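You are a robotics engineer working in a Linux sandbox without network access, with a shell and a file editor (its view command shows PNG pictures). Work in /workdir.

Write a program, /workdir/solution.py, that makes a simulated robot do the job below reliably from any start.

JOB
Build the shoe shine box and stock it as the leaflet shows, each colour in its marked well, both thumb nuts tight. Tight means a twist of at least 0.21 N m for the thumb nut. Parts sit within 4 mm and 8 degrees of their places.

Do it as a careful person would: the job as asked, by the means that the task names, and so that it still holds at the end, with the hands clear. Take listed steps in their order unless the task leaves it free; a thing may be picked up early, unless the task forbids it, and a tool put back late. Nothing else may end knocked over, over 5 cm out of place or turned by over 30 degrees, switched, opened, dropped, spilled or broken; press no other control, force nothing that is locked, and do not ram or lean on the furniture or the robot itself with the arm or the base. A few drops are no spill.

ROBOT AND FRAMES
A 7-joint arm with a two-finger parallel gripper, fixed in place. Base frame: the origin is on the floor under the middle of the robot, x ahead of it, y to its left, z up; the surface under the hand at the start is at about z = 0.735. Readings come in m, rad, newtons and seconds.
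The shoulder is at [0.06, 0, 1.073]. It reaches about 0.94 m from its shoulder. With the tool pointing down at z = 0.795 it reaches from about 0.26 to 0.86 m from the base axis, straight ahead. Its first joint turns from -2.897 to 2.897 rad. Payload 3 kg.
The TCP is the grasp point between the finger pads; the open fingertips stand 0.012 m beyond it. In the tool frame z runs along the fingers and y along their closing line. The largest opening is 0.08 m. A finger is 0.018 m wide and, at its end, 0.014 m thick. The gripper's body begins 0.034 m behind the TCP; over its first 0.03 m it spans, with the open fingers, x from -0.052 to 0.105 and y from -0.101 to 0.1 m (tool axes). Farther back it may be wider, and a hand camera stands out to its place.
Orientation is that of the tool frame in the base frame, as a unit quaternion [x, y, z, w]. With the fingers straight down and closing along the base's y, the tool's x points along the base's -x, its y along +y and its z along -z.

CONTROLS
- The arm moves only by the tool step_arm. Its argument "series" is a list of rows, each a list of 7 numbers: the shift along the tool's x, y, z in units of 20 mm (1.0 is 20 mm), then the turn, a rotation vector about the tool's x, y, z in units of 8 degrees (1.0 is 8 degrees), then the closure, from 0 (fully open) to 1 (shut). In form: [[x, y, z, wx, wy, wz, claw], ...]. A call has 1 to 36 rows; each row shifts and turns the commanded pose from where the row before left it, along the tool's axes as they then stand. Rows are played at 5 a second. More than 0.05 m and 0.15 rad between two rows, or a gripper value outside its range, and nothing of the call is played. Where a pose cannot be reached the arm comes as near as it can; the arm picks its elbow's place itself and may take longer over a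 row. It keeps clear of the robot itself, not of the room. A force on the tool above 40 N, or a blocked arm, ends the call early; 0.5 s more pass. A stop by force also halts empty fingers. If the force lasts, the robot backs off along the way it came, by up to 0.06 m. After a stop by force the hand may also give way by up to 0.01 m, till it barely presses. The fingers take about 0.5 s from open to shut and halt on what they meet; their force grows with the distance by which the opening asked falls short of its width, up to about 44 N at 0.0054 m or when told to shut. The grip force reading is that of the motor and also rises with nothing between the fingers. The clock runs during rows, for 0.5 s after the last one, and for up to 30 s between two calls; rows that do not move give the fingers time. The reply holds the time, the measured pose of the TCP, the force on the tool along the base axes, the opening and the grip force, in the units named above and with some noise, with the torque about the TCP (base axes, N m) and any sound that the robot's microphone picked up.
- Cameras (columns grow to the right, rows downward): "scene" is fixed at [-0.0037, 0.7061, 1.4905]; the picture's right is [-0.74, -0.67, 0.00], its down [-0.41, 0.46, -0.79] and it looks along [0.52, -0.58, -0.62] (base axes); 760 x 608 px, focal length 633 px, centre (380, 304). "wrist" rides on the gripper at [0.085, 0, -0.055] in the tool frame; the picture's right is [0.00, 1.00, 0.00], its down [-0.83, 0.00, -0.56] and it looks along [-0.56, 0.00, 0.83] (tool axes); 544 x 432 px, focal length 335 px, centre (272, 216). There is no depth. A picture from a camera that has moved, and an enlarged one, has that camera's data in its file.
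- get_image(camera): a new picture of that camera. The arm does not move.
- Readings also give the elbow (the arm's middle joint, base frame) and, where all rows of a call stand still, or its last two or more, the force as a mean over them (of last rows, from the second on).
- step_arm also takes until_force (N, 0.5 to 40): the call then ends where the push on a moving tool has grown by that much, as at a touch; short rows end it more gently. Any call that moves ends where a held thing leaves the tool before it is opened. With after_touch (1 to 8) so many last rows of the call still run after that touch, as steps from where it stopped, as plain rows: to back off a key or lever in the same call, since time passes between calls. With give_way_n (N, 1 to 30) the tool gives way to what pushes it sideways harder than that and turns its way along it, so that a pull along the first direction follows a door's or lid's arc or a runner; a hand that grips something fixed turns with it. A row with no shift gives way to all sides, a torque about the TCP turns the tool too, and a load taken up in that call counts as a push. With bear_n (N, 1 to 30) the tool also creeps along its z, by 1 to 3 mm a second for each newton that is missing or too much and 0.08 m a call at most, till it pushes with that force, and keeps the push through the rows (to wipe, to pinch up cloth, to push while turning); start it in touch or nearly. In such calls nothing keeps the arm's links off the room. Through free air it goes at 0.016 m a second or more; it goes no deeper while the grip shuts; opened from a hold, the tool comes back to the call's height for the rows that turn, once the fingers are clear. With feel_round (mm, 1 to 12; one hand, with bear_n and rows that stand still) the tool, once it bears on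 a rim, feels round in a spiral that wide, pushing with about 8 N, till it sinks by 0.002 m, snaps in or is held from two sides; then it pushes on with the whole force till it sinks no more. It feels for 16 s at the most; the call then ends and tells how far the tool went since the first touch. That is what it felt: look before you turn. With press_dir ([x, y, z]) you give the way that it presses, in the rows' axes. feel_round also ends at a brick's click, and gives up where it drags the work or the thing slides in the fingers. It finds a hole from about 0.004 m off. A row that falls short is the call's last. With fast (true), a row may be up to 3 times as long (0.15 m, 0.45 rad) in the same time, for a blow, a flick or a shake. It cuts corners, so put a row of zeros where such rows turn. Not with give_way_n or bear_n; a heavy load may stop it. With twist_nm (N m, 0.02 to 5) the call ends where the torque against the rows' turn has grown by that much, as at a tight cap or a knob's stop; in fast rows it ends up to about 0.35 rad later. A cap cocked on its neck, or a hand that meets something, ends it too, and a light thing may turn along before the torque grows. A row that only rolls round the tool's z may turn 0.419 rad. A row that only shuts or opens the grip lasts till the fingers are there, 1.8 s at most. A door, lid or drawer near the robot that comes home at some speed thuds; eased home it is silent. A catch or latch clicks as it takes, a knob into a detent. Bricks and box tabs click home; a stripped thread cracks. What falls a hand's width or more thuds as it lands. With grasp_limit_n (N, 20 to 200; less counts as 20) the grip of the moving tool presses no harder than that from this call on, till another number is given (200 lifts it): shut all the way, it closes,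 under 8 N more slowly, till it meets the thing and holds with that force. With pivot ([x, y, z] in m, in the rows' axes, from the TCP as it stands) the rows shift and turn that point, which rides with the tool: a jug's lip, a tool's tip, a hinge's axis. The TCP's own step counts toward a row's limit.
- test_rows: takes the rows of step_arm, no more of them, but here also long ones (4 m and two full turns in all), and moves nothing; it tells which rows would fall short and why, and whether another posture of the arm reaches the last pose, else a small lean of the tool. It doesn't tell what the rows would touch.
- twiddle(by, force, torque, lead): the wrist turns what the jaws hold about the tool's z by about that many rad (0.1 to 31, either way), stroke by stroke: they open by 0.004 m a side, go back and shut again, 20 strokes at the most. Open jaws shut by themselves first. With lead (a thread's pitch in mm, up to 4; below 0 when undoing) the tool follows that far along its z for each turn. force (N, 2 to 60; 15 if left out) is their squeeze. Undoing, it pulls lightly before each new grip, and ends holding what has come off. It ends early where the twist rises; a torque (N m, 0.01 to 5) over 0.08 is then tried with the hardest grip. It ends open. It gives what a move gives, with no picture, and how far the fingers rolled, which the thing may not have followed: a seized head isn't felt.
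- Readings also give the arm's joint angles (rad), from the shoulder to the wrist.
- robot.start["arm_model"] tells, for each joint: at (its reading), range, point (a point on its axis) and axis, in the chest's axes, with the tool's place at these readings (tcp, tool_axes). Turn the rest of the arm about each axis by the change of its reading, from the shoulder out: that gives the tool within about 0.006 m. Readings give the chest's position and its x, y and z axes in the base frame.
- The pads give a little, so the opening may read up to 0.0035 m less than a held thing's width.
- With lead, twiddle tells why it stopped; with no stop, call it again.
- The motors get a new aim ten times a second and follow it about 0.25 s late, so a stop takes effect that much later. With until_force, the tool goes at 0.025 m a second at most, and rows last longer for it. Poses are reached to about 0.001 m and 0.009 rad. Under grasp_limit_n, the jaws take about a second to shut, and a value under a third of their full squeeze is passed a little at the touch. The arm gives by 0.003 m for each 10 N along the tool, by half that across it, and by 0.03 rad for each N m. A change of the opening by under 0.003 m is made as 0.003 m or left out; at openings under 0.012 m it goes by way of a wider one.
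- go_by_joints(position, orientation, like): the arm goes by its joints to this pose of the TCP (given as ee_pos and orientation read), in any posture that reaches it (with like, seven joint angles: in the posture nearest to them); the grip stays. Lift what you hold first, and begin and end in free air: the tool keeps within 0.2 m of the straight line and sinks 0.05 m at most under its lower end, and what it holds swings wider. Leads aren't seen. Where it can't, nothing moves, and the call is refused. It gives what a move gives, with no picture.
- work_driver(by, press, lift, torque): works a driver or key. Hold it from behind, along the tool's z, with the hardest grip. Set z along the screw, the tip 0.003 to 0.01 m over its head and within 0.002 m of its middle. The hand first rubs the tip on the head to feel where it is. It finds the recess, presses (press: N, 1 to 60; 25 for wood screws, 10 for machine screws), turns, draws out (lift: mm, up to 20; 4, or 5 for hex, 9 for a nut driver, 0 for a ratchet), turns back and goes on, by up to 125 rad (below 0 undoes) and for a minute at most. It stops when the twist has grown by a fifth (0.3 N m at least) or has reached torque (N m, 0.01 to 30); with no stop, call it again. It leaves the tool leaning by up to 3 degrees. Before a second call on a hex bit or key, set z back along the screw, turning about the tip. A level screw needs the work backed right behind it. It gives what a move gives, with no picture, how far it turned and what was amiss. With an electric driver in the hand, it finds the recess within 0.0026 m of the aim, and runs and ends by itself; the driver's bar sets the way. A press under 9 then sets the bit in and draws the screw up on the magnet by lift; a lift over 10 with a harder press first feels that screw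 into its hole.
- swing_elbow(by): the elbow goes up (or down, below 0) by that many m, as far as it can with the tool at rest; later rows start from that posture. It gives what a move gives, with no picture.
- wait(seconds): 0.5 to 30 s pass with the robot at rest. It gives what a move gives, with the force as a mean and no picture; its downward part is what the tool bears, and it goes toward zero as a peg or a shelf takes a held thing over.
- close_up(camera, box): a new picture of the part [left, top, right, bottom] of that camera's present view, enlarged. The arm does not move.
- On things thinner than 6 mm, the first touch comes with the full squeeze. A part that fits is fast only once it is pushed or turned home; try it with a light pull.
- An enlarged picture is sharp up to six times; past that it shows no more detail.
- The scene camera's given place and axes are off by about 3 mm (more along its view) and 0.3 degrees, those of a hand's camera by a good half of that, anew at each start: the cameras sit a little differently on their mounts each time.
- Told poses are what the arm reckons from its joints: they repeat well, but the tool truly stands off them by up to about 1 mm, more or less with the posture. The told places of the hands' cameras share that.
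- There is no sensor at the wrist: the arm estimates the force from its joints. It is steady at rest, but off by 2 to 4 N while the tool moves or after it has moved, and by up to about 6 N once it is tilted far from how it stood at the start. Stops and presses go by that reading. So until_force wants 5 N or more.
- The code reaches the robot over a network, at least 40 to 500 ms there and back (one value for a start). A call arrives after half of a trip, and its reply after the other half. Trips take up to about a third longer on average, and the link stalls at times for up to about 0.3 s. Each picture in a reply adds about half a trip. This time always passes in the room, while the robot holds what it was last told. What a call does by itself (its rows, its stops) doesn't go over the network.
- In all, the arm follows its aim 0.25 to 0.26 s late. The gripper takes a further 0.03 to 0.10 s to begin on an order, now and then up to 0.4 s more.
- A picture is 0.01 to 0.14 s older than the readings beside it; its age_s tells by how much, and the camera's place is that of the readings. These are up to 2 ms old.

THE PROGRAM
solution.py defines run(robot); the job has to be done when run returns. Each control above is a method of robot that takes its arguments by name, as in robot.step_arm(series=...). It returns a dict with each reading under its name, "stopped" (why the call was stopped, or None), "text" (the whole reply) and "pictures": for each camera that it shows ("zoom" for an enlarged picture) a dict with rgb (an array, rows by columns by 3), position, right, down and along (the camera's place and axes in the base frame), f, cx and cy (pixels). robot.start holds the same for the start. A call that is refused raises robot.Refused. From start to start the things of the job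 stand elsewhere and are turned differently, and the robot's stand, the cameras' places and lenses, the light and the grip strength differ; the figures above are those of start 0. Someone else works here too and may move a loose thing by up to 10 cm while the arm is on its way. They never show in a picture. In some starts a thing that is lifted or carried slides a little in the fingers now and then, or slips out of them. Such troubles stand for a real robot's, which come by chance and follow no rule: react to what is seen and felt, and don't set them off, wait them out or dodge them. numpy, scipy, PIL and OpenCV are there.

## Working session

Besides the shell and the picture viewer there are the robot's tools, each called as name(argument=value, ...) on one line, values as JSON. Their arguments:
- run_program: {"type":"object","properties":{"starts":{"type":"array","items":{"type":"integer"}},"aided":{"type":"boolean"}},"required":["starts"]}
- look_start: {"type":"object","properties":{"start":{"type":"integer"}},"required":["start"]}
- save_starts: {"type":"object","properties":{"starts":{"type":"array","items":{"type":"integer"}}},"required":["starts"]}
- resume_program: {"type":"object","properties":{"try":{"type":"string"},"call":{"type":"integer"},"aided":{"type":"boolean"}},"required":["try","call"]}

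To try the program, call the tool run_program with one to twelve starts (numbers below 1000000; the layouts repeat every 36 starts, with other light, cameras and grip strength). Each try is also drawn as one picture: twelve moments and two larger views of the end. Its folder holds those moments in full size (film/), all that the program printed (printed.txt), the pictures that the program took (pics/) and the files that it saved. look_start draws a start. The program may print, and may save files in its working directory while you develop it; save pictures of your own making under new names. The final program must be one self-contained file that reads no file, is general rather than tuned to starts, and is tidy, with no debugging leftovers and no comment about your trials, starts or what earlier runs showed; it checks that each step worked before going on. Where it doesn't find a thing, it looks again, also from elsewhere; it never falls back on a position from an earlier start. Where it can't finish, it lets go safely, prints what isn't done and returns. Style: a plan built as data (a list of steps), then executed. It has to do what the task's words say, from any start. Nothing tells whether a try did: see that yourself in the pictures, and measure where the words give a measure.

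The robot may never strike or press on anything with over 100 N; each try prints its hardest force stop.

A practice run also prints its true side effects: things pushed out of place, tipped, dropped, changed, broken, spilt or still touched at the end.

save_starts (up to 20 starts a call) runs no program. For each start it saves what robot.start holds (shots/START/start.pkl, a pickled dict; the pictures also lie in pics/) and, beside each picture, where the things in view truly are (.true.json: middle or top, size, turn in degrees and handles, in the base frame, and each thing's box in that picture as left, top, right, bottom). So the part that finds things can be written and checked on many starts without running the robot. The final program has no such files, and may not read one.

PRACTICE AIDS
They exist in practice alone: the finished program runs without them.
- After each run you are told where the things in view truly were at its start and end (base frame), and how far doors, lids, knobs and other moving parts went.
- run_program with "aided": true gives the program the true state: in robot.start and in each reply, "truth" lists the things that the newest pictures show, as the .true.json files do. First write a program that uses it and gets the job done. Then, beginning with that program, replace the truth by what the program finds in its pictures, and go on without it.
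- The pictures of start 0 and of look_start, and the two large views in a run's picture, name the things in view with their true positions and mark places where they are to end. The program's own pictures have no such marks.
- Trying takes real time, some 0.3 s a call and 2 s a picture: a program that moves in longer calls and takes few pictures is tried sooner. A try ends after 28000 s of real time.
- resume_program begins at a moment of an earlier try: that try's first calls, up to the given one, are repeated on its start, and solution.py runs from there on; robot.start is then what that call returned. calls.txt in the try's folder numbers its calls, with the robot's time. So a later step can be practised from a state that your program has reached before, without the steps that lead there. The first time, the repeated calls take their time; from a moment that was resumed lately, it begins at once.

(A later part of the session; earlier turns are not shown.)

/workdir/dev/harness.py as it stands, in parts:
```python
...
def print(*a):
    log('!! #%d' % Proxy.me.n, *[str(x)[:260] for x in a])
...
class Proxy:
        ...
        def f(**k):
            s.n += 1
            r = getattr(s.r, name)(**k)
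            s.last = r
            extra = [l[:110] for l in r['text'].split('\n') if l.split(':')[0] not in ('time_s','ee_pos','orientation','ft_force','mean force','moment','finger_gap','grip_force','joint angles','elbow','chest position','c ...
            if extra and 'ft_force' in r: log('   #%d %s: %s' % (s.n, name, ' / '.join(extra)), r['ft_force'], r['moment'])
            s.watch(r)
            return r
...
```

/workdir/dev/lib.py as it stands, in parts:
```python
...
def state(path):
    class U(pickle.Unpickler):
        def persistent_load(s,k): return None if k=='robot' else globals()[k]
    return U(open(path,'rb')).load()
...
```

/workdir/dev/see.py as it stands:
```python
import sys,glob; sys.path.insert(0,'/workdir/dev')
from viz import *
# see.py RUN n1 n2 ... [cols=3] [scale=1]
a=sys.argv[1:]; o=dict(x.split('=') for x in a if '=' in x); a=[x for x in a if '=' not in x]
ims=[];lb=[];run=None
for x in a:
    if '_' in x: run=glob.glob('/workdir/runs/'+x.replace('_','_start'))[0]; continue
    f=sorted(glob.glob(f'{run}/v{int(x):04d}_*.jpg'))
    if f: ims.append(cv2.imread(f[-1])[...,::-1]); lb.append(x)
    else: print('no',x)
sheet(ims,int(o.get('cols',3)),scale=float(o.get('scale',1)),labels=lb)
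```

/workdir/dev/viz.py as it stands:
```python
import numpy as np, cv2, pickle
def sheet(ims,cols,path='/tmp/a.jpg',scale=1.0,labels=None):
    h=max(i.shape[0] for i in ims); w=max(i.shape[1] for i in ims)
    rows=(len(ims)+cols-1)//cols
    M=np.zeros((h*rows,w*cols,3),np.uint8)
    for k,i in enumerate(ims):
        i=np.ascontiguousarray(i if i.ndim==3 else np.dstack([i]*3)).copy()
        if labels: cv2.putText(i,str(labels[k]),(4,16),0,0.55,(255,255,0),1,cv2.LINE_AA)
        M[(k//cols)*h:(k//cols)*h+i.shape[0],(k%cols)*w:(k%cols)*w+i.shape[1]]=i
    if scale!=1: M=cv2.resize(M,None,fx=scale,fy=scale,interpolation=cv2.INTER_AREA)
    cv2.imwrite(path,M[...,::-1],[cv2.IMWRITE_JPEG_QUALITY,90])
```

```bash
cd /workdir; for k in 3 5 8 9 16 18; do echo "== $k"; tail -9 runs/025_start$k/log.txt | cut -c1-150 | grep -v '\^^^' | tail -5; done; for k in 0 3 4 5 8 9 16 17 18; do echo "== $k"; grep -E '^!!|T #.*moved' runs/025_start$k/log.txt | cut -c1-200 | awk '!/moved/ || n++<0' | head -12; done
```

```text
== 3
  File "solution.py", line 1673, in watch
    elif o['centre'] is not None and (C[i, j] > 0.004 or abs(t['tilt'] - o['tilt']) > 6):
KeyError: 'tilt'

done 9 of 19
== 5
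  File "solution.py", line 1673, in watch
    elif o['centre'] is not None and (C[i, j] > 0.004 or abs(t['tilt'] - o['tilt']) > 6):
KeyError: 'tilt'

done 10 of 19
== 8
  File "solution.py", line 1673, in watch
    elif o['centre'] is not None and (C[i, j] > 0.004 or abs(t['tilt'] - o['tilt']) > 6):
KeyError: 'tilt'

done 14 of 19
== 9
  File "solution.py", line 1673, in watch
    elif o['centre'] is not None and (C[i, j] > 0.004 or abs(t['tilt'] - o['tilt']) > 6):
KeyError: 'tilt'

done 9 of 19
== 16
  File "solution.py", line 1673, in watch
    elif o['centre'] is not None and (C[i, j] > 0.004 or abs(t['tilt'] - o['tilt']) > 6):
KeyError: 'tilt'

done 9 of 19
== 18
  File "solution.py", line 1673, in watch
    elif o['centre'] is not None and (C[i, j] > 0.004 or abs(t['tilt'] - o['tilt']) > 6):
KeyError: 'tilt'

done 11 of 19
== 0
!! #684 The box is built and stocked, and both nuts are tight.
== 3
== 4
!! #167 a bottle into its well: the white bottle can't be made out
!! #199 a bottle into its well: the white bottle can't be made out
!! #231 a bottle into its well: the white bottle can't be made out
!! #263 a bottle into its well: the white bottle can't be made out
!! #295 a bottle into its well: the white bottle can't be made out
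!! #327 a bottle into its well: the white bottle can't be made out
!! #359 a bottle into its well: the white bottle can't be made out
!! #391 a bottle into its well: the white bottle can't be made out
!! #391 Not done: a bottle into its well; a bottle into its well; a dauber into its well; a dauber into its well; a dauber into its well; the far side panel, cleats inward; the near side panel, cleats
== 5
== 8
!! #394 the near side panel, cleats inward: the red side panel stops 20 mm over its seat
== 9
== 16
!! #97 a tin into its well: the brown tin has left the fingers
!! #124 a tin into its well: the brown tin has left the fingers
!! #152 a tin into its well: the brown tin has left the fingers
== 17
!! #631 a thumb nut tight: the nut does not come tight
!! #734 a thumb nut tight: the base was not where it had been
!! #766 a thumb nut tight: the base was not where it had been
!! #794 a thumb nut tight: the base was not where it had been
!! #818 a thumb nut tight: the base was not where it had been
!! #834 The box is built and stocked, and both nuts are tight.
== 18
```

```bash
cd /workdir && sed -n '/STEP 2/,/STEP 3/p' runs/025_start16/log.txt | cut -c1-210 | grep -v 'refit\|base q'; echo; sed -n '/STEP 10/,/STEP 11/p' runs/025_start8/log.txt | cut -c1-200
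```

```text
STEP 2 brown a tin into its well call 81 cpu 43
   #87 take brown tin cost 1.2 gap 58 hold [-0.0 0.0 24.0 | 0.00 -0.00 0.00] tool z [-0.  0. -1.]
   T #96 held brown polish tin in tool [ 1.1  0.3 44.3], believed [ 0.   0.  13.5] tilt 0
   #97 step_arm: stopped in row 1: the held thing left the tool; the commanded pose is now the measured one [-2.6, -0.3, 0.2] [-0.19, -0.26, -0.42]
   T #97 held brown polish tin in tool [ 1.3  0.3 46.9], believed [ 0.   0.  13.5] tilt 0
!! #97 a tin into its well: the brown tin has left the fingers
   #100 search brown tin near [0.52 0.21 0.79]
   #109 found brown tin at [0.52 0.21 0.75] tilt 16
   #115 take brown tin cost 1.2 gap 58 hold [-0.0 0.0 24.0 | 0.00 -0.00 0.00] tool z [-0.  0. -1.]
   #124 step_arm: stopped in row 7: the held thing left the tool; the commanded pose is now the measured one [-1.5, 1.6, 1.6] [-0.26, -0.26, -0.2]
   T #124 held brown polish tin in tool [ 0.3  0.  44.7], believed [ 0.   0.  13.5] tilt 0
!! #124 a tin into its well: the brown tin has left the fingers
   #127 search brown tin near [0.52 0.21 0.78]
   #136 found brown tin at [0.52 0.21 0.75] tilt 14
   #142 take brown tin cost 1.2 gap 58 hold [-0.0 0.0 24.0 | 0.00 -0.00 0.00] tool z [-0.  0. -1.]
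   T #151 held brown polish tin in tool [ 0.1 -0.6 13.9], believed [ 0.   0.  13.5] tilt 0
   #152 step_arm: stopped in row 3: the held thing left the tool; the commanded pose is now the measured one [-0.6, -0.7, 3.1] [-0.06, -0.13, -0.17]
   T #152 brown polish tin moved [0.522, 0.208, 0.784] -> [0.522, 0.209, 0.753] tilt 0 -> 0 yaw -32.0 -> -30.0 (tcp [0.52 0.21 0.84])
!! #152 a tin into its well: the brown tin has left the fingers
   #155 search brown tin near [0.52 0.21 0.82]
   #164 found brown tin at [0.52 0.21 0.75] tilt 1
   #170 take brown tin cost 1.2 gap 58 hold [-0.0 0.0 24.0 | 0.00 -0.00 0.00] tool z [-0.  0. -1.]
   T #179 held brown polish tin in tool [ 0.8  0.4 13.2], believed [ 0.   0.  13.5] tilt 0
   #180 gap 41.9
   #182 load q0.77 n123 [-0.3 -0.2 0.0 | 0.13 -0.11 0.00]
   #187 load q0.83 n123 [-0.0 0.0 0.0 | 0.13 -0.04 0.00]
   #189 load q0.79 n122 [-0.0 0.0 0.0 | 0.00 -0.05 -0.00]
   #192 step_arm: stopped in row 4: the force on the tool changed by as much as was asked; the commanded pose now lies on the ro [-1.6, -0.4, 1.9] [0.08, -0.11, -0.15]
   #192 release at [37.9 35.7 28.0 | -0.21 0.17 104.87] force [-1.6 -0.4  1.9]
STEP 3 black a tin into its well call 204 cpu 68

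STEP 10  the near side panel, cleats inward call 355 cpu 65
   #361 refit red side panel q0.75 n423 [-0.1 0.1 0.1 | 0.26 -0.07 -0.02] tilt 0
   #361 refit red side panel q0.75 n423 [-0.0 -0.3 -0.0 | -0.38 0.07 0.00] tilt 0
   #361 take red side panel cost 2.7 gap 22 hold [25.0 0.0 48.9 | 0.00 10.00 0.00] tool z [-0.12 -0.12 -0.98]
   #365 refit red side panel q0.80 n112 [0.9 0.1 -2.6 | -0.23 -0.42 0.06] tilt 0
   #365 refit red side panel q0.75 n537 [-0.0 0.3 -0.3 | 0.19 0.08 0.07] tilt 0
   #367 refit red side panel q0.76 n106 [1.2 -0.4 -2.8 | -0.35 -0.27 0.01] tilt 0
   #367 refit red side panel q0.75 n642 [-0.0 -0.1 -0.1 | -0.07 -0.05 -0.00] tilt 0
   T #370 held red side panel in tool [20.9  2.8 27.1], believed [20.7  3.  26.9] tilt 0
   #371 gap 7.6
   #373 load q0.77 n62 [1.3 0.3 -1.7 | -0.00 -0.56 0.01]
   #376 load q0.75 n62 [0.0 -0.0 0.0 | 0.00 0.00 -0.00]
   #376 base q0.81 n247 [0.6 0.8 -0.1 | 0.01 -0.06 0.09]
   #378 load q0.69 n62 [0.0 0.0 0.0 | -0.00 -0.00 0.01]
   #378 base q0.79 n251 [0.3 -0.1 0.4 | -0.08 -0.01 0.01]
   #387 settled [0.2 0.0 -0.2 | -0.04 -0.05 -0.12]
   #388 stirred [-1.0 -74.9 64.5 | 0.01 -0.04 0.20] force [-1.4 -0.9 -0.6]
   #389 step_arm: stopped in row 13: the force on the tool changed by as much as was asked; the commanded pose now lies on the r [-1.5, -2.1, 2.5] [0.28, -0.07, 0.1]
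   T #389 held red side panel in tool [24.3  2.7 22.7], believed [19.4  3.3 28.4] tilt 11
   #390 stirred [-0.7 -75.7 34.1 | -0.15 -0.06 0.14] force [-2.7 -0.5  5.1]
   #391 step_arm: stopped in row 3: the force on the tool changed by as much as was asked; the commanded pose now lies on the ro [-1.8, -2.3, 1.4] [0.4, -0.18, 0.12]
   #392 stirred [-0.7 -75.7 34.1 | -0.16 -0.06 0.18] force [-3.7 -2.   5.1]
   #393 step_arm: stopped in row 3: the force on the tool changed by as much as was asked; the commanded pose now lies on the ro [-1.5, -1.7, 1.2] [0.26, -0.24, 0.05]
   #394 stirred [-0.3 -75.4 34.0 | -0.07 -0.03 0.09] force [ 0.3 -2.2  6.5]
!! #394 the near side panel, cleats inward: the red side panel stops 20 mm over its seat
   #397 load q0.58 n62 [-7.5 -0.1 4.0 | 0.00 7.23 0.13]
   #400 load q0.79 n62 [-0.7 0.1 1.9 | 0.00 3.47 0.00]
   #400 base q0.83 n253 [-0.4 -0.0 -0.1 | 0.02 0.01 -0.03]
   #402 load q0.76 n62 [-0.0 0.0 0.0 | -0.00 0.00 -0.02]
   #402 base q0.79 n175 [0.3 0.1 -0.2 | -0.04 -0.01 0.02]
   #411 settled [0.2 -0.1 -0.1 | -0.30 -0.15 -0.05]
   #412 stirred [0.4 -75.1 64.2 | 0.18 -0.17 0.01] force [-2.7  0.2 -0.1]
   #414 step_arm: stopped in row 3: the force on the tool changed by as much as was asked; the commanded pose now lies on the ro [-2.5, -2.4, -0.2] [0.34, -0.41, 0.14]
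   T #415 black polish tin moved [0.359, 0.404, 0.779] -> [0.362, 0.407, 0.779] tilt 15 -> 9 yaw -142.0 -> -141.0 (tcp [0.33 0.39 0.8 ])
   #415 stirred [0.6 -74.6 19.3 | 0.42 -0.19 0.13] force [-2.6 -2.2  3. ]
   #416 step_arm: stopped in row 3: the force on the tool changed by as much as was asked; the commanded pose now lies on the ro [-2.2, -1.4, 0.9] [0.19, -0.38, 0.1]
   T #417 black polish tin moved [0.362, 0.407, 0.779] -> [0.365, 0.41, 0.777] tilt 9 -> 12 yaw -141.0 -> -141.0 (tcp [0.33 0.4  0.8 ])
   #417 stirred [-0.1 -75.1 17.5 | 0.19 -0.16 -0.09] force [-2.7 -1.3 -0.9]
   #418 release at [0.3 -75.0 14.1 | 0.31 -0.21 0.08] force [-2.4 -1.5  0.6]
   T #419 black polish tin moved [0.365, 0.41, 0.777] -> [0.366, 0.411, 0.773] tilt 12 -> 0 yaw -141.0 -> -144.0 (tcp [0.33 0.4  0.8 ])
   #423 base q0.79 n384 [-0.1 -0.3 0.1 | -0.02 0.00 -0.01]
   #423 refit red side panel q0.85 n132 [-0.3 0.4 -1.4 | 0.79 -0.31 -0.03] tilt 1
STEP 11  the divider between the cleats call 424 cpu 68
```

```bash
cd /workdir && sed -n '/STEP 15/,$p' runs/025_start17/log.txt | cut -c1-190 | grep -v 'T #.* moved' | head -70; sed -n '/STEP 16/,$p' runs/025_start0/log.txt | cut -c1-190 | grep 'twiddle\|base q\|STEP'
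```

```text
STEP 15  a thumb nut onto its stud call 557 cpu 76
   #563 refit yellow thumb nut q0.70 n175 [-0.3 -0.2 0.0 | -1.25 1.33 -0.05] tilt 0
   #563 refit yellow thumb nut q0.69 n175 [-0.1 -0.0 0.0 | -0.01 0.31 -0.00] tilt 0
   #563 take yellow thumb nut cost 0.2 gap 43 hold [-0.0 0.0 17.5 | 0.00 -0.00 0.00] tool z [-0.  0. -1.]
   #567 refit yellow thumb nut q0.62 n87 [0.1 0.1 -0.4 | -0.22 0.09 0.00] tilt 0
   #567 refit yellow thumb nut q0.67 n262 [0.0 0.1 -0.1 | -0.02 0.00 -0.00] tilt 0
   #569 refit yellow thumb nut q0.74 n87 [-0.2 0.1 -0.0 | -0.22 0.23 -0.00] tilt 0
   #569 refit yellow thumb nut q0.68 n349 [0.0 0.1 -0.2 | 0.00 0.03 -0.00] tilt 0
   #573 gap 27.2
   T #575 held thumb nut in tool [-0.3  0.5  9.9], believed [0.  0.  9.5] tilt 0
   #575 load q0.83 n57 [0.2 0.0 -0.0 | -0.00 0.08 -0.00]
   #578 load q0.83 n57 [-0.1 0.0 -0.0 | -0.01 0.03 0.00]
   #578 base q0.66 n99 [0.0 0.0 -0.9 | -0.02 0.01 -0.12]
   #580 load q0.79 n57 [-0.0 0.0 -0.0 | -0.01 0.03 -0.00]
   #580 base q0.66 n101 [-0.2 0.2 0.7 | -0.02 0.01 0.10]
   #583 step_arm: stopped in row 4: the force on the tool changed by as much as was asked; the commanded pose now lies on the ro [-0.6, 1.2, 2.1] [-0.13, -0.01, 0.17]
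   #583 release at [-122.0 -0.6 159.1 | 0.17 -0.18 135.13] force [-0.6  1.2  2.1]
   #587 base q0.64 n110 [0.1 -0.4 -0.1 | 0.01 0.02 0.10]
   #587 refit yellow thumb nut q0.78 n87 [0.0 -0.1 -0.4 | 0.27 0.26 -0.00] tilt 0
STEP 16  a thumb nut tight call 588 cpu 78
   #593 base q0.64 n105 [-0.2 -0.1 0.3 | -0.03 0.00 0.01]
   #595 twiddle: fingers rolled: 12.497 [1.0, -1.1, 0.5] [0.16, 0.05, 0.14]
   #597 base q0.64 n116 [0.1 0.0 -0.0 | 0.00 0.01 -0.01]
   #599 twiddle: fingers rolled: 12.497 [0.1, -0.4, 0.7] [0.08, 0.07, 0.11]
   #601 base q0.64 n100 [-0.1 -0.4 0.1 | -0.00 0.01 0.06]
   #603 twiddle: fingers rolled: 12.497 [2.9, 0.4, 1.3] [-0.06, 0.25, 0.18]
   #605 base q0.63 n106 [-0.0 -0.4 -0.2 | -0.00 0.01 0.06]
   #607 twiddle: fingers rolled: 8.203 / stopped: the twist at the wrist rose to the torque asked for [1.3, -0.5, -1.4] [0.15, 0.06, 0.07]
   #609 base q0.66 n105 [-1.4 -0.5 0.2 | -0.02 0.01 -0.05]
   #611 twiddle: fingers rolled: 12.497 [0.2, -1.3, -0.3] [0.2, 0.0, 0.05]
   #613 base q0.63 n106 [-2.7 -0.5 -0.0 | -0.01 0.01 -0.46]
   #615 twiddle: fingers rolled: 6.754 / stopped: the twist at the wrist rose to the torque asked for [-0.9, 0.9, -0.4] [0.1, -0.16, 0.14]
   #617 base q0.64 n102 [-0.5 -0.6 0.1 | 0.01 0.00 -0.13]
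   #619 twiddle: fingers rolled: 12.497 [1.8, 0.4, -2.1] [0.03, 0.05, 0.14]
   #621 base q0.63 n99 [-1.3 -0.3 0.2 | 0.03 0.01 -0.19]
   #623 twiddle: fingers rolled: 12.497 [0.0, 0.5, -0.4] [0.21, -0.22, 0.14]
   #625 base q0.67 n93 [-2.0 -0.5 -0.5 | 0.00 -0.01 -0.61]
   #627 twiddle: fingers rolled: 12.497 [-0.6, 0.4, -1.1] [-0.02, -0.13, 0.09]
   #629 base q0.61 n101 [-1.6 -1.9 0.3 | 0.01 -0.00 -0.05]
   #631 twiddle: fingers rolled: 12.497 [-0.6, -0.1, -0.3] [0.03, -0.18, 0.15]
!! #631 a thumb nut tight: the nut does not come tight
   #639 base q0.64 n102 [-2.0 -0.3 -0.4 | -0.03 -0.00 -0.65]
   #641 twiddle: fingers rolled: 12.497 [1.4, 1.1, 0.5] [-0.11, 0.11, 0.23]
   #643 base q0.65 n100 [-2.1 -0.3 -0.0 | -0.03 0.01 -0.57]
   #645 twiddle: fingers rolled: 1.885 / stopped: the twist at the wrist rose to the torque asked for [-1.4, 0.8, 0.6] [-0.06, 0.02, 0.01]
   #647 base q0.65 n113 [0.2 -0.2 0.3 | 0.03 0.01 -0.02]
   #649 twiddle: fingers rolled: 12.497 [0.1, 0.3, 0.1] [-0.01, -0.11, 0.16]
   #651 base q0.63 n102 [-2.8 -1.3 -0.0 | -0.01 0.00 -0.44]
   #653 twiddle: fingers rolled: 12.497 [0.2, -1.3, 0.2] [0.18, -0.15, 0.13]
   #655 base q0.67 n99 [-0.7 -0.6 0.0 | -0.00 -0.00 -0.44]
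   #657 twiddle: fingers rolled: 6.161 / stopped: the twist at the wrist rose to the torque asked for [1.0, -0.4, -0.6] [0.23, 0.02, 0.19]
   #659 base q0.66 n96 [-1.2 -0.2 -0.2 | 0.01 0.00 -0.15]
   #661 twiddle: fingers rolled: 3.683 / stopped: the twist at the wrist rose to the torque asked for [1.1, 1.0, 0.9] [-0.15, -0.02, 0.06]
   #663 base q0.66 n90 [-0.2 0.3 0.1 | -0.01 0.00 -0.22]
STEP 17  a thumb nut onto its stud call 665 cpu 80
   #671 refit yellow thumb nut q0.74 n176 [0.2 0.0 0.4 | -2.19 -0.81 0.31] tilt 0
   #671 refit yellow thumb nut q0.74 n176 [-0.1 0.0 -0.0 | 0.05 0.36 -0.00] tilt 0
   #671 take yellow thumb nut cost 0.3 gap 43 hold [-0.0 0.0 17.5 | 0.00 -0.00 0.00] tool z [-0.  0. -1.]
   #675 refit yellow thumb nut q0.69 n87 [-0.0 0.1 -0.1 | 0.45 -0.02 -0.00] tilt 0
   #675 refit yellow thumb nut q0.73 n262 [-0.0 0.0 0.0 | 0.17 0.01 0.00] tilt 0
   #677 refit yellow thumb nut q0.71 n87 [-0.0 0.1 0.2 | 0.05 0.19 0.00] tilt 0
   #677 refit yellow thumb nut q0.73 n349 [-0.0 0.0 0.1 | 0.10 0.04 -0.00] tilt 0
   T #680 held thumb nut in tool [-0.3  0.4  8.9], believed [0.  0.  9.5] tilt 0
   #681 gap 27.2
   #683 load q0.79 n57 [0.9 -0.0 0.0 | -0.03 0.02 -0.00]
   #686 load q0.78 n57 [-0.0 0.0 -0.0 | 0.01 0.02 -0.00]
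   #686 base q0.72 n104 [0.2 0.2 -0.5 | 0.01 -0.01 0.05]
   #688 load q0.77 n57 [-0.0 -0.0 0.0 | 0.03 -0.02 -0.00]
   #688 base q0.73 n95 [0.0 -0.3 -0.1 | 0.03 -0.02 0.02]
   #691 step_arm: stopped in row 4: the force on the tool changed by as much as was asked; the commanded pose now lies on the ro [0.5, -0.4, -0.2] [0.06, -0.02, 0.22]
STEP 16  a thumb nut tight call 588 cpu 80
   #593 base q0.76 n110 [-0.2 -0.1 0.0 | 0.02 0.01 0.01]
   #595 twiddle: fingers rolled: 12.497 [0.4, -0.3, 1.4] [0.2, -0.11, -0.18]
   #597 base q0.74 n115 [-0.1 -0.1 -0.0 | 0.03 0.01 0.04]
   #599 twiddle: fingers rolled: 12.497 [1.5, -1.4, 0.9] [0.21, 0.12, 0.07]
   #601 base q0.77 n105 [0.0 -0.2 -0.2 | 0.02 0.01 0.01]
   #603 twiddle: fingers rolled: 12.497 [1.0, 0.6, 2.0] [0.17, 0.06, -0.08]
   #605 base q0.74 n110 [-0.1 0.2 0.1 | -0.01 -0.00 0.08]
   #607 twiddle: fingers rolled: 2.391 / stopped: the twist at the wrist rose to the torque asked for [0.5, -0.4, 1.6] [0.03, -0.05, -0.05]
   #609 base q0.75 n115 [0.0 -0.2 -0.0 | -0.00 -0.00 -0.04]
   #611 twiddle: fingers rolled: 3.159 / stopped: the twist at the wrist rose to the torque asked for [1.8, 0.2, 1.0] [0.12, 0.17, -0.05]
   #613 base q0.78 n105 [-1.3 -0.7 0.2 | -0.01 0.01 -0.02]
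STEP 17  a thumb nut onto its stud call 615 cpu 81
   #636 base q0.76 n114 [-0.2 0.0 -0.1 | -0.02 -0.01 0.16]
   #638 base q0.80 n93 [0.1 -0.1 -0.3 | 0.01 -0.02 0.06]
   #645 base q0.77 n95 [0.1 -0.2 0.1 | -0.01 -0.01 -0.05]
STEP 18  a thumb nut tight call 646 cpu 83
   #651 base q0.78 n94 [-0.0 0.1 -0.2 | 0.01 -0.03 -0.01]
   #653 twiddle: fingers rolled: 12.497 [2.0, 0.5, 2.3] [-0.02, 0.39, -0.12]
   #655 base q0.75 n97 [0.1 0.2 0.0 | 0.00 -0.01 0.02]
   #657 twiddle: fingers rolled: 12.497 [3.1, 1.4, 1.5] [-0.08, 0.38, -0.09]
   #659 base q0.77 n101 [-0.1 0.0 -0.1 | 0.00 -0.02 -0.01]
   #661 twiddle: fingers rolled: 12.497 [0.8, -1.2, 1.4] [0.19, 0.25, -0.12]
   #663 base q0.75 n92 [0.1 -0.2 0.1 | -0.01 -0.01 -0.13]
   #665 twiddle: fingers rolled: 5.323 / stopped: the twist at the wrist rose to the torque asked for [-0.6, -0.5, 1.5] [0.19, 0.04, -0.19]
   #667 base q0.77 n89 [1.0 0.0 0.1 | -0.02 -0.02 -0.28]
   #669 twiddle: fingers rolled: 12.497 [1.2, -0.1, 1.8] [0.06, 0.15, -0.03]
   #671 base q0.75 n98 [1.2 -0.8 -0.1 | 0.01 -0.02 -0.88]
   #673 twiddle: fingers rolled: 12.497 [1.0, -0.8, 2.0] [0.09, 0.05, -0.03]
   #675 base q0.73 n106 [2.8 -0.9 0.2 | -0.00 -0.04 -1.17]
   #677 twiddle: fingers rolled: 5.603 / stopped: the twist at the wrist rose to the torque asked for [3.0, -1.0, 3.4] [0.24, 0.19, 0.12]
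   #679 base q0.74 n108 [0.4 -1.3 -0.2 | 0.02 -0.02 -0.73]
   #681 twiddle: fingers rolled: 3.264 / stopped: the twist at the wrist rose to the torque asked for [2.4, -0.9, 2.4] [0.25, 0.28, -0.12]
   #683 base q0.77 n99 [0.7 -0.3 -0.1 | -0.01 -0.03 -0.11]
```

```bash
cd /workdir && grep -h ' take .* tin' runs/025_start*/log.txt | sed 's/.*take [a-z]* tin//' | awk '{print $4, $8, $11}' | sort | uniq -c; grep -n 'T #.* tin moved' runs/025_start8/log.txt | cut -c1-200; sed -n '/STEP 3 /,/STEP 4/p' runs/025_start8/log.txt | cut -c1-200
```

```text
      1 58 20.9 10.00
      1 58 21.0 -0.00
      1 58 23.5 -20.00
      1 58 23.9 -10.00
     10 58 23.9 10.00
     26 58 24.0 -0.00
59:   T #147 black polish tin moved [0.353, 0.405, 0.782] -> [0.359, 0.404, 0.779] tilt 0 -> 15 yaw -142.0 -> -142.0 (tcp [0.35 0.4  0.8 ])
205:   T #415 black polish tin moved [0.359, 0.404, 0.779] -> [0.362, 0.407, 0.779] tilt 15 -> 9 yaw -142.0 -> -141.0 (tcp [0.33 0.39 0.8 ])
208:   T #417 black polish tin moved [0.362, 0.407, 0.779] -> [0.365, 0.41, 0.777] tilt 9 -> 12 yaw -141.0 -> -141.0 (tcp [0.33 0.4  0.8 ])
211:   T #419 black polish tin moved [0.365, 0.41, 0.777] -> [0.366, 0.411, 0.773] tilt 12 -> 0 yaw -141.0 -> -144.0 (tcp [0.33 0.4  0.8 ])
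STEP 3 black a tin into its well call 118 cpu 46
   #124 refit black tin q0.82 n308 [0.2 -0.4 -0.5 | -0.42 -0.02 -0.01] tilt 16
   #124 take black tin cost 1.3 gap 58 hold [-0.0 0.0 24.0 | 0.00 -0.00 0.00] tool z [-0.2   0.2  -0.96]
   #128 refit black tin q0.76 n154 [0.6 -0.1 -0.8 | -0.27 0.17 -0.00] tilt 17
   #128 refit black tin q0.80 n462 [0.1 -0.0 -0.0 | -0.02 0.05 0.00] tilt 17
   #130 refit black tin q0.79 n151 [0.8 0.3 -0.2 | -0.21 -0.40 -0.00] tilt 16
   #130 refit black tin q0.76 n613 [0.0 0.1 0.1 | 0.05 0.02 0.00] tilt 17
   T #133 held black polish tin in tool [-1.   0.3 14. ], believed [ 0.   0.  13.5] tilt 16
   #134 gap 42.0
   #136 load q0.85 n122 [0.7 0.5 0.0 | 0.30 -0.31 0.00]
   T #138 held black polish tin in tool [-0.7  0.3 18.9], believed [-0.7  0.4 13.5] tilt 7
   #141 load q0.36 n129 [6.4 -0.4 -6.9 | -0.11 0.83 -0.00]
   #141 base q0.76 n793 [0.1 0.1 0.0 | 0.02 -0.03 0.02]
   #143 load q0.48 n137 [7.8 0.4 -6.4 | 0.00 -0.98 0.00]
   #143 base q0.70 n336 [-0.0 0.3 -0.0 | -0.07 -0.10 -0.08]
   #146 release at [38.1 -36.5 28.4 | 0.08 -0.08 74.85] force [-0.3 -1.5  1.1]
   T #147 black polish tin moved [0.353, 0.405, 0.782] -> [0.359, 0.404, 0.779] tilt 0 -> 15 yaw -142.0 -> -142.0 (tcp [0.35 0.4  0.8 ])
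   #151 base q0.77 n828 [0.2 -0.2 0.2 | -0.02 0.07 0.08]
   #151 refit black tin q0.55 n102 [0.4 0.9 -3.0 | 1.17 -1.38 -0.00] tilt 2
STEP 4 white a bottle into its well call 152 cpu 50
```

```bash
cd /workdir && for k in 0 3 5 6 8 9 12 14 16 17 18; do echo "== $k"; grep -E 'T #.*held' runs/025_start$k/log.txt | python -c "
import sys,re,numpy as np
for l in sys.stdin:
    v=[np.array([float(x) for x in m.split()]) for m in re.findall(r'\[([^\]]*)\]',l)]
    if np.linalg.norm(v[0]-v[1])>2.5: print(l.rstrip()[:130])
" | head -8; grep -E 'T #.*moved' runs/025_start$k/log.txt | python -c "
import sys,re,numpy as np
for l in sys.stdin:
    v=[np.array([float(x) for x in m.replace(',',' ').split()]) for m in re.findall(r'\[([^\]]*)\]',l)]
    if np.linalg.norm(v[1][:2]-v[2][:2])>.06 and .012<np.linalg.norm(v[0]-v[1])<.13: print(l.rstrip()[:170])
" | head -5; done
```

```text
== 0
== 3
== 5
== 6
== 8
   T #138 held black polish tin in tool [-0.7  0.3 18.9], believed [-0.7  0.4 13.5] tilt 7
   T #389 held red side panel in tool [24.3  2.7 22.7], believed [19.4  3.3 28.4] tilt 11
== 9
== 12
   T #91 brown polish tin moved [0.461, 0.157, 0.753] -> [0.525, 0.116, 0.753] tilt 0 -> 0 yaw -2.0 -> 1.0 (tcp [0.46 0.16 0.8 ])
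== 14
   T #210 held thumb nut in tool [ 5.6 11.9 31.5], believed [0.  0.  9.5] tilt 42
   T #586 held red side panel in tool [27.  -6.3 46.8], believed [23.   2.7 14.2] tilt 90
   T #587 held red side panel in tool [27.  -6.2 46.9], believed [23.   2.7 14.2] tilt 90
   T #361 brown dauber moved [0.663, 0.079, 0.787] -> [0.638, 0.007, 0.754] tilt 5 -> 85 yaw -172.0 -> 116.0 (tcp [0.66 0.08 0.99])
== 16
   T #96 held brown polish tin in tool [ 1.1  0.3 44.3], believed [ 0.   0.  13.5] tilt 0
   T #97 held brown polish tin in tool [ 1.3  0.3 46.9], believed [ 0.   0.  13.5] tilt 0
   T #124 held brown polish tin in tool [ 0.3  0.  44.7], believed [ 0.   0.  13.5] tilt 0
== 17
   T #719 brown polish tin moved [0.506, 0.251, 0.773] -> [0.5, 0.268, 0.773] tilt 0 -> 0 yaw 111.0 -> 111.0 (tcp [0.52 0.16 0.9 ])
   T #719 foot rest moved [0.453, 0.261, 0.883] -> [0.447, 0.278, 0.883] tilt 0 -> 0 yaw -53.0 -> -54.0 (tcp [0.52 0.16 0.9 ])
   T #719 blue bottle moved [0.374, 0.31, 0.795] -> [0.368, 0.328, 0.795] tilt 0 -> 0 yaw 129.0 -> 130.0 (tcp [0.52 0.16 0.9 ])
   T #719 black polish tin moved [0.445, 0.209, 0.773] -> [0.442, 0.226, 0.773] tilt 0 -> 0 yaw -52.0 -> -50.0 (tcp [0.52 0.16 0.9 ])
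   T #719 black dauber moved [0.397, 0.266, 0.793] -> [0.391, 0.284, 0.793] tilt 0 -> 0 yaw 104.0 -> 102.0 (tcp [0.52 0.16 0.9 ])
== 18
```

```bash
cd /workdir && sed -n '/STEP 18/,$p' runs/025_start17/log.txt | cut -c1-150 | grep -v 'T #.* moved' | sed -n '8,32p'; sed -n '/STEP 2 /,/STEP 3/p' runs/025_start12/log.txt | cut -c1-150 | head -16; for k in 4 6 12 14; do echo == $k; head -2 runs/025_start$k/log.txt | cut -c1-700; done
```

```text
   #713 base q0.75 n99 [0.0 -0.6 0.0 | 0.02 -0.02 -0.15]
   #715 twiddle: fingers rolled: 12.497 [1.2, 1.1, -1.1] [-0.08, 0.05, 0.0]
   #717 base q0.73 n94 [2.0 -0.3 0.2 | 0.01 -0.01 -0.72]
   #719 twiddle: fingers rolled: 11.414 / stopped: the grip shut on nothing [1.9, 0.3, -0.1] [-0.04, 0.2, 0.12]
!! #734 a thumb nut tight: the base was not where it had been
   #741 base q0.74 n96 [-0.2 -0.1 -0.8 | 0.04 -0.02 0.14]
   #743 twiddle: fingers rolled: 12.497 [0.8, -1.9, -1.0] [0.27, 0.13, 0.13]
   #745 base q0.72 n95 [2.0 -0.5 0.1 | 0.04 -0.02 -1.02]
   #747 twiddle: fingers rolled: 12.497 [1.4, -0.3, -0.3] [0.04, 0.3, 0.1]
   #749 base q0.72 n97 [2.0 -0.7 0.2 | 0.02 -0.03 -1.04]
   #751 twiddle: fingers rolled: 8.884 / stopped: the twist at the wrist rose to the torque asked for [1.6, -1.2, 0.6] [0.12, 0.09, -0.03]
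!! #766 a thumb nut tight: the base was not where it had been
   #773 base q0.75 n105 [-0.0 0.2 -0.5 | 0.04 -0.02 0.07]
   #775 twiddle: fingers rolled: 12.497 [2.1, -1.8, -0.1] [0.1, 0.21, 0.19]
   #777 base q0.72 n95 [1.9 -0.7 -0.2 | 0.04 -0.03 -0.77]
   #779 twiddle: fingers rolled: 12.497 [0.4, -0.4, -0.6] [0.06, 0.04, 0.21]
!! #794 a thumb nut tight: the base was not where it had been
   #801 base q0.75 n105 [-0.1 0.1 -0.4 | 0.05 -0.02 0.16]
   #803 twiddle: fingers rolled: 12.497 [1.1, 0.2, -0.3] [0.05, 0.09, 0.16]
!! #818 a thumb nut tight: the base was not where it had been
   #825 base q0.76 n96 [-0.3 -0.2 -0.5 | 0.04 -0.03 0.15]
   #827 twiddle: fingers rolled: 2.985 / stopped: the twist at the wrist rose to the torque asked for [1.0, -0.3, -1.6] [-0.11, 0.06, 0.22]
   #829 base q0.73 n99 [0.4 -0.6 -0.1 | 0.05 -0.03 -0.32]
   #831 twiddle: fingers rolled: 2.985 / stopped: the twist at the wrist rose to the torque asked for [0.9, 0.5, -0.2] [-0.07, 0.16, 0.17]
   #833 base q0.76 n87 [0.4 -0.3 0.2 | 0.02 -0.03 -0.19]
STEP 2 brown a tin into its well call 80 cpu 44
   #86 refit brown tin q0.71 n305 [-0.7 -0.6 -0.4 | -1.94 2.00 -0.26] tilt 1
   #86 refit brown tin q0.70 n305 [0.4 0.2 0.0 | 0.68 -1.23 0.00] tilt 0
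   #86 take brown tin cost 1.2 gap 58 hold [-0.0 0.0 24.0 | 0.00 -0.00 0.00] tool z [-0.  0. -1.]
   #90 refit brown tin q0.71 n150 [0.5 -0.1 -1.6 | 0.25 0.77 0.00] tilt 1
   #90 refit brown tin q0.69 n455 [-0.0 -0.0 -0.2 | 0.12 0.49 0.00] tilt 1
   T #91 brown polish tin moved [0.461, 0.157, 0.753] -> [0.525, 0.116, 0.753] tilt 0 -> 0 yaw -2.0 -> 1.0 (tcp [0.46 0.16 0.8 ])
   #92 refit brown tin q0.05 n149 [-0.7 1.5 -0.4 | -0.05 -0.36 0.00] tilt 0
!! #92 a tin into its well: the brown tin is not where it was
   #101 refit brown tin q0.05 n310 [-2.8 3.1 4.4 | 14.89 11.88 -0.90] tilt 19
   #101 search brown tin near [0.46 0.16 0.75]
   #110 found brown tin at [0.53 0.12 0.75] tilt 0
   #116 refit brown tin q0.71 n303 [-0.4 -0.2 -0.3 | -0.77 1.16 -0.00] tilt 1
   #116 refit brown tin q0.70 n305 [0.3 0.1 0.0 | 0.53 -1.14 0.00] tilt 0
   #116 take brown tin cost 1.2 gap 58 hold [-0.0 0.0 24.0 | 0.00 -0.00 0.00] tool z [-0.  0. -1.]
   #120 refit brown tin q0.72 n150 [0.2 -0.0 -1.1 | 0.28 0.80 0.00] tilt 1
== 4
STEP 0  finding the base and the parts call 0 cpu 2
explored: cpu 36 fixtures 4 mount [2.3 -0.9 -1.1 | -0.10 -0.05 0.03] ['cream', 'brown', 'black', 'white', 'blue', 'brown', 'cream', 'black'] 
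== 6
STEP 0  finding the base and the parts call 0 cpu 2
explored: cpu 36 fixtures 4 mount [-0.7 0.2 0.3 | 0.02 0.20 0.00] ['cream', 'brown', 'black', 'white', 'blue', 'brown', 'cream', 'black'] 
== 12
STEP 0  finding the base and the parts call 0 cpu 2
explored: cpu 37 fixtures 4 mount [-0.2 -0.3 0.8 | 0.03 -0.20 0.07] ['cream', 'brown', 'black', 'white', 'blue', 'brown', 'cream', 'black'] 
== 14
STEP 0  finding the base and the parts call 0 cpu 2
explored: cpu 38 fixtures 4 mount [0.3 -0.2 0.7 | 0.05 -0.03 -0.09] ['cream', 'brown', 'black', 'white', 'blue', 'brown', 'cream', 'black'] 
```

```bash
cd /workdir && sed -n '/STEP 4 /,$p' runs/025_start4/log.txt | head -8 | cut -c1-150;  python dev/see.py 025_8 136 141 143 151 025_4 $(ls runs/025_start4 | grep '^v' | sed 's/v0*//;s/_.*//' | awk '$1>140 && $1<160' | head -2) cols=3
```

```text
STEP 4 white a bottle into its well call 146 cpu 51
   #152 refit white bottle q0.21 n278 [0.5 -0.2 -0.8 | 1.08 -2.07 0.01] tilt 75
   #152 search white bottle near [0.66 0.59 0.76]
   #161 found white bottle at [0.69 0.57 0.78] tilt 2
   #167 refit white bottle q0.21 n294 [-1.5 2.2 -2.9 | 1.98 0.35 0.00] tilt 4
!! #167 a bottle into its well: the white bottle can't be made out
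   #169 search white bottle near [0.69 0.57 0.78]
   #178 found white bottle at [0.6  0.65 0.75] tilt 90
```

View /tmp/a.jpg

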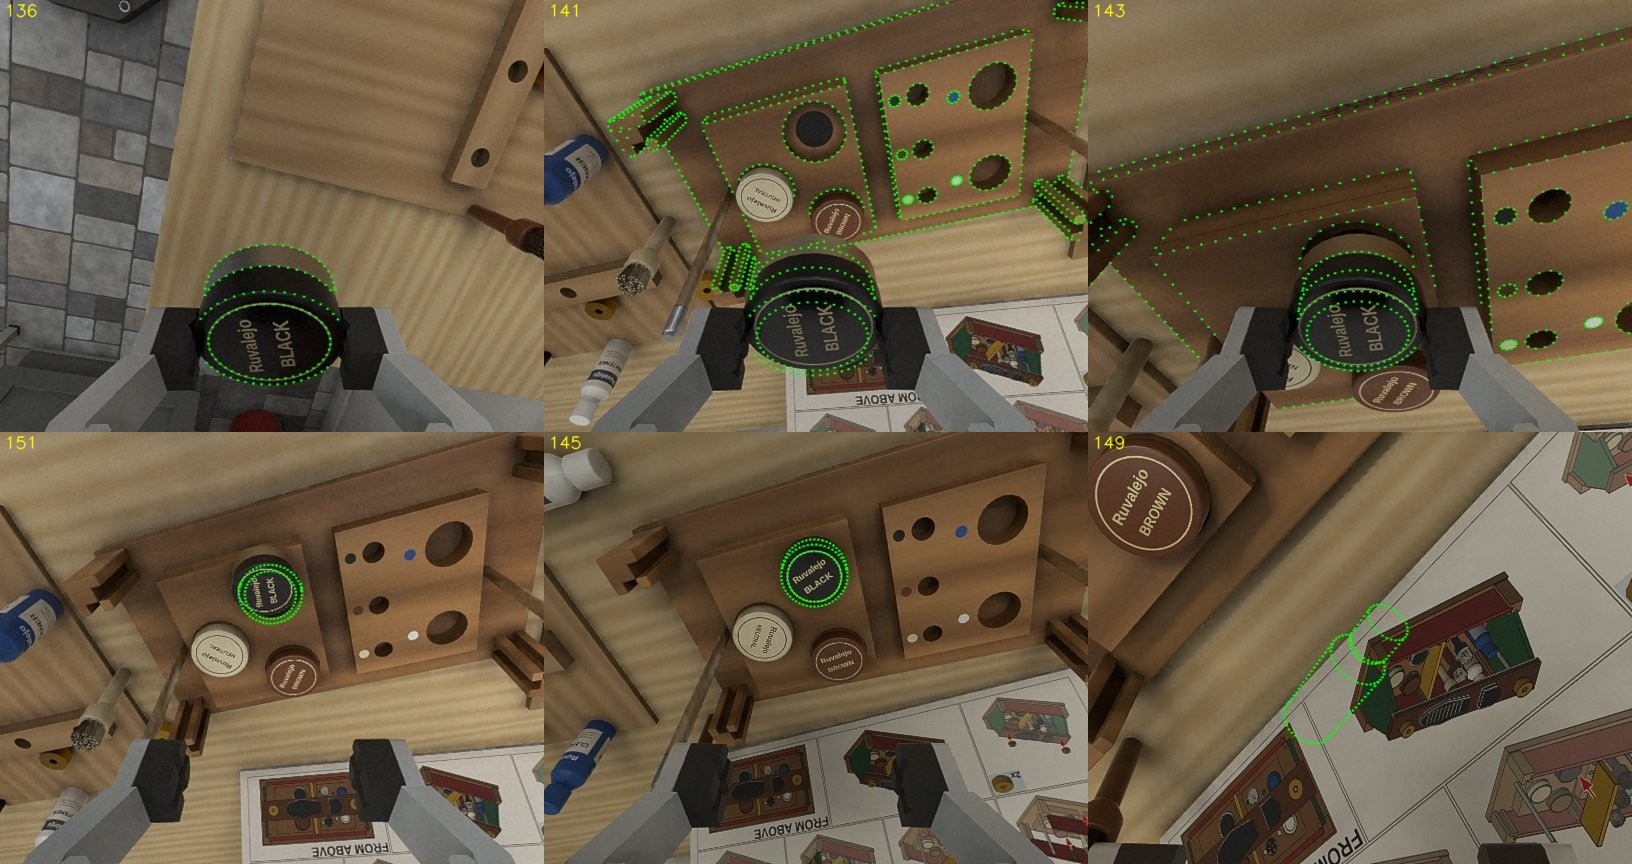

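```bash
cd /workdir && for k in 4 6 12 14; do echo == $k; sed -n 3p runs/025_start$k/log.txt | cut -c1-620; grep -E '^!!|take |refit [a-z]* bottle' runs/025_start$k/log.txt | sed -n '4,12p' | cut -c1-170; done; cat >> dev/lib.py <<'EOF'
def rundir(r): return glob.glob('/workdir/runs/'+r.replace('_','_start'))[0]
def pic(r,n):
    d=rundir(r); v,fx,things,held,in_hand,truth=state(f'{d}/p{n:04d}.pkl')
    v.rgb=cv2.imread(glob.glob(f'{d}/pics/{n:03d}_*.png')[0])[...,::-1].copy()
    v.fx,v.things,v.held,v.in_hand,v.truth=fx,things,held,in_hand,truth
    return v
def pics(r): return sorted(int(f[-8:-4]) for f in glob.glob(rundir(r)+'/p*.pkl'))
def worker(r,n):
    ns=[int(f[-8:-4]) for f in glob.glob(rundir(r)+'/s*.pkl')]; n=max(m for m in ns if m<=n)
    return state(f'{rundir(r)}/s{n:04d}.pkl')
EOF
ls runs/025_start6/pics | sed -n '1,12p'; ls runs/025_start6/p0*.pkl | head -4
```

```text
== 4
    black tin [258 -55  19] t3; brown tin [ 293 -206   20] t12; cream tin [ 370 -178   19] t2; blue bottle [312  88  53] t0; white bottle [ 57 158  22] t74; black dauber [318 -83  51] t0; brown dauber [192 111  44] t1; cream dauber [375  63  51] t1; red side panel [-261  -58   34] t0; red side panel [-217  -54   34] t0; yellow divider [-301  -62   34] t0; green end panel [-410 -153   70] t0; green end panel [-427    4   70] t0; wooden foot rest [-361  -69   26] t0; yellow thumb nut [450  42  16] t2; yellow thumb nut [459 125   8] t2
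   #152 refit white bottle q0.21 n278 [0.5 -0.2 -0.8 | 1.08 -2.07 0.01] tilt 75
   #167 refit white bottle q0.21 n294 [-1.5 2.2 -2.9 | 1.98 0.35 0.00] tilt 4
!! #167 a bottle into its well: the white bottle can't be made out
   #184 refit white bottle q0.28 n295 [-1.0 0.9 0.2 | 1.51 1.01 -0.00] tilt 92
   #199 refit white bottle q0.28 n293 [-2.7 8.2 1.1 | 6.55 2.67 0.00] tilt 97
!! #199 a bottle into its well: the white bottle can't be made out
   #216 refit white bottle q0.27 n287 [0.4 1.2 -0.4 | -1.33 -0.47 -0.00] tilt 73
   #231 refit white bottle q0.27 n291 [-0.7 3.8 0.3 | 0.91 1.43 0.00] tilt 83
!! #231 a bottle into its well: the white bottle can't be made out
== 6
    black tin [ 362 -115   18] t3; brown tin [ 202 -125   19] t1; cream tin [207 -55  19] t2; blue bottle [297 129  54] t0; white bottle [436 199  15] t87; black dauber [ 464 -113   44] t1; brown dauber [209 120  51] t1; cream dauber [368 159  43] t0; red side panel [-272  -10   33] t1; red side panel [-228  -10   33] t0; yellow divider [-313  -10   34] t0; green end panel [-431  -89   70] t0; green end panel [-431   69   70] t0; wooden foot rest [-373  -10   26] t0; yellow thumb nut [358  -8  16] t2; yellow thumb nut [216  25  16] t2
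   #152 refit white bottle q0.65 n255 [1.1 2.2 1.0 | 3.76 -1.37 0.00] tilt 90
!! #152 set aside one of ['white bottle', 'cream dauber', 'blue bottle', 'yellow thumb nut']
   #158 refit white bottle q0.66 n255 [-0.2 -0.0 -0.1 | -0.03 0.02 -0.00] tilt 90
   #164 take cream dauber cost 0.1 gap 38 hold [-0.0 0.0 68.0 | 0.00 -0.00 0.00] tool z [-0. -0. -1.]
   #190 refit white bottle q0.67 n263 [-0.2 -0.0 0.1 | 0.02 -0.05 -0.00] tilt 90
!! #190 set aside one of ['white bottle', 'blue bottle', 'yellow thumb nut', 'brown dauber']
   #196 refit white bottle q0.67 n263 [0.2 0.6 -0.2 | 0.07 -0.03 0.00] tilt 90
   #202 refit blue bottle q0.65 n279 [-0.3 -0.1 -0.3 | 0.05 0.33 0.00] tilt 0
   #202 refit blue bottle q0.65 n278 [-0.1 -0.0 -0.0 | -0.02 0.06 -0.00] tilt 0
== 12
    black tin [440 -86  19] t2; brown tin [ 233 -147   19] t1; cream tin [437 132  19] t1; blue bottle [162  30  29] t70; white bottle [220 107  54] t0; black dauber [ 366 -194   43] t1; brown dauber [379 -40  51] t1; cream dauber [446  59  51] t1; red side panel [-275   -4   33] t1; red side panel [-230   -5   33] t0; yellow divider [-315   -4   34] t0; green end panel [-435  -81   70] t0; green end panel [-567  201   24] t118; wooden foot rest [-375   -3   27] t0; yellow thumb nut [315  86  16] t3; yellow thumb nut [371  76  16] t2
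   #116 take brown tin cost 1.2 gap 58 hold [-0.0 0.0 24.0 | 0.00 -0.00 0.00] tool z [-0.  0. -1.]
   #148 take black tin cost 1.2 gap 58 hold [-0.0 0.0 24.0 | 0.00 -0.00 0.00] tool z [-0.  0. -1.]
   #180 refit white bottle q0.70 n279 [0.1 -0.2 -0.7 | -0.21 0.10 -0.00] tilt 0
   #180 refit white bottle q0.70 n278 [-0.1 -0.0 -0.0 | -0.02 0.09 -0.00] tilt 0
   #180 take white bottle cost 0.1 gap 35 hold [-0.0 0.0 86.0 | 0.00 -0.00 0.00] tool z [-0.  0. -1.]
   #184 refit white bottle q0.69 n137 [-0.0 -0.1 0.5 | -0.00 -0.23 -0.00] tilt 0
   #184 refit white bottle q0.70 n416 [0.1 -0.0 0.0 | -0.01 -0.12 0.00] tilt 0
   #186 refit white bottle q0.65 n145 [-0.2 -0.1 0.5 | -0.02 -0.23 0.00] tilt 0
   #186 refit white bottle q0.69 n561 [-0.0 -0.0 -0.0 | -0.00 -0.00 0.00] tilt 0
== 14
    black tin [471 -63  18] t22; brown tin [270 124  19] t1; cream tin [ 342 -106   19] t2; blue bottle [170  25  27] t74; white bottle [336  92  54] t0; black dauber [401  30  51] t1; brown dauber [446 149  52] t1; cream dauber [ 465 -163   44] t1; red side panel [-265  -14   34] t0; red side panel [-220  -16   33] t0; yellow divider [-305  -12   34] t1; green end panel [-426  -87   70] t0; green end panel [-420   71   71] t0; wooden foot rest [-365  -10   26] t0; yellow thumb nut [217 -74  16] t0; yellow thumb nut [ 258 -163   12] t37
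   #156 refit white bottle q0.70 n279 [0.2 -0.2 -0.6 | -0.11 0.22 -0.00] tilt 0
   #156 refit white bottle q0.70 n279 [-0.1 -0.0 -0.0 | -0.02 0.11 -0.00] tilt 0
   #156 take white bottle cost 0.1 gap 35 hold [-0.0 0.0 86.0 | 0.00 -0.00 0.00] tool z [-0.  0. -1.]
   #160 refit white bottle q0.66 n137 [-0.0 0.1 -0.3 | -0.02 -0.20 -0.00] tilt 0
   #160 refit white bottle q0.68 n415 [0.1 0.1 -0.2 | -0.01 -0.14 -0.00] tilt 0
   #162 refit white bottle q0.62 n145 [-0.2 0.2 0.3 | 0.00 -0.20 0.00] tilt 0
   #162 refit white bottle q0.66 n560 [0.0 0.1 -0.1 | 0.00 -0.01 0.00] tilt 0
   #182 refit white bottle q0.73 n92 [0.1 -0.3 -0.5 | -0.37 -0.18 0.00] tilt 0
   #189 refit blue bottle q0.62 n269 [-0.1 -0.4 -0.1 | 0.05 0.16 0.00] tilt 74
000_scene.json
000_scene.png
000_wrist.json
000_wrist.png
004_wrist.json
004_wrist.png
008_wrist.json
008_wrist.png
013_wrist.json
013_wrist.png
017_wrist.json
017_wrist.png
runs/025_start6/p0004.pkl
runs/025_start6/p0007.pkl
runs/025_start6/p0011.pkl
runs/025_start6/p0014.pkl
```

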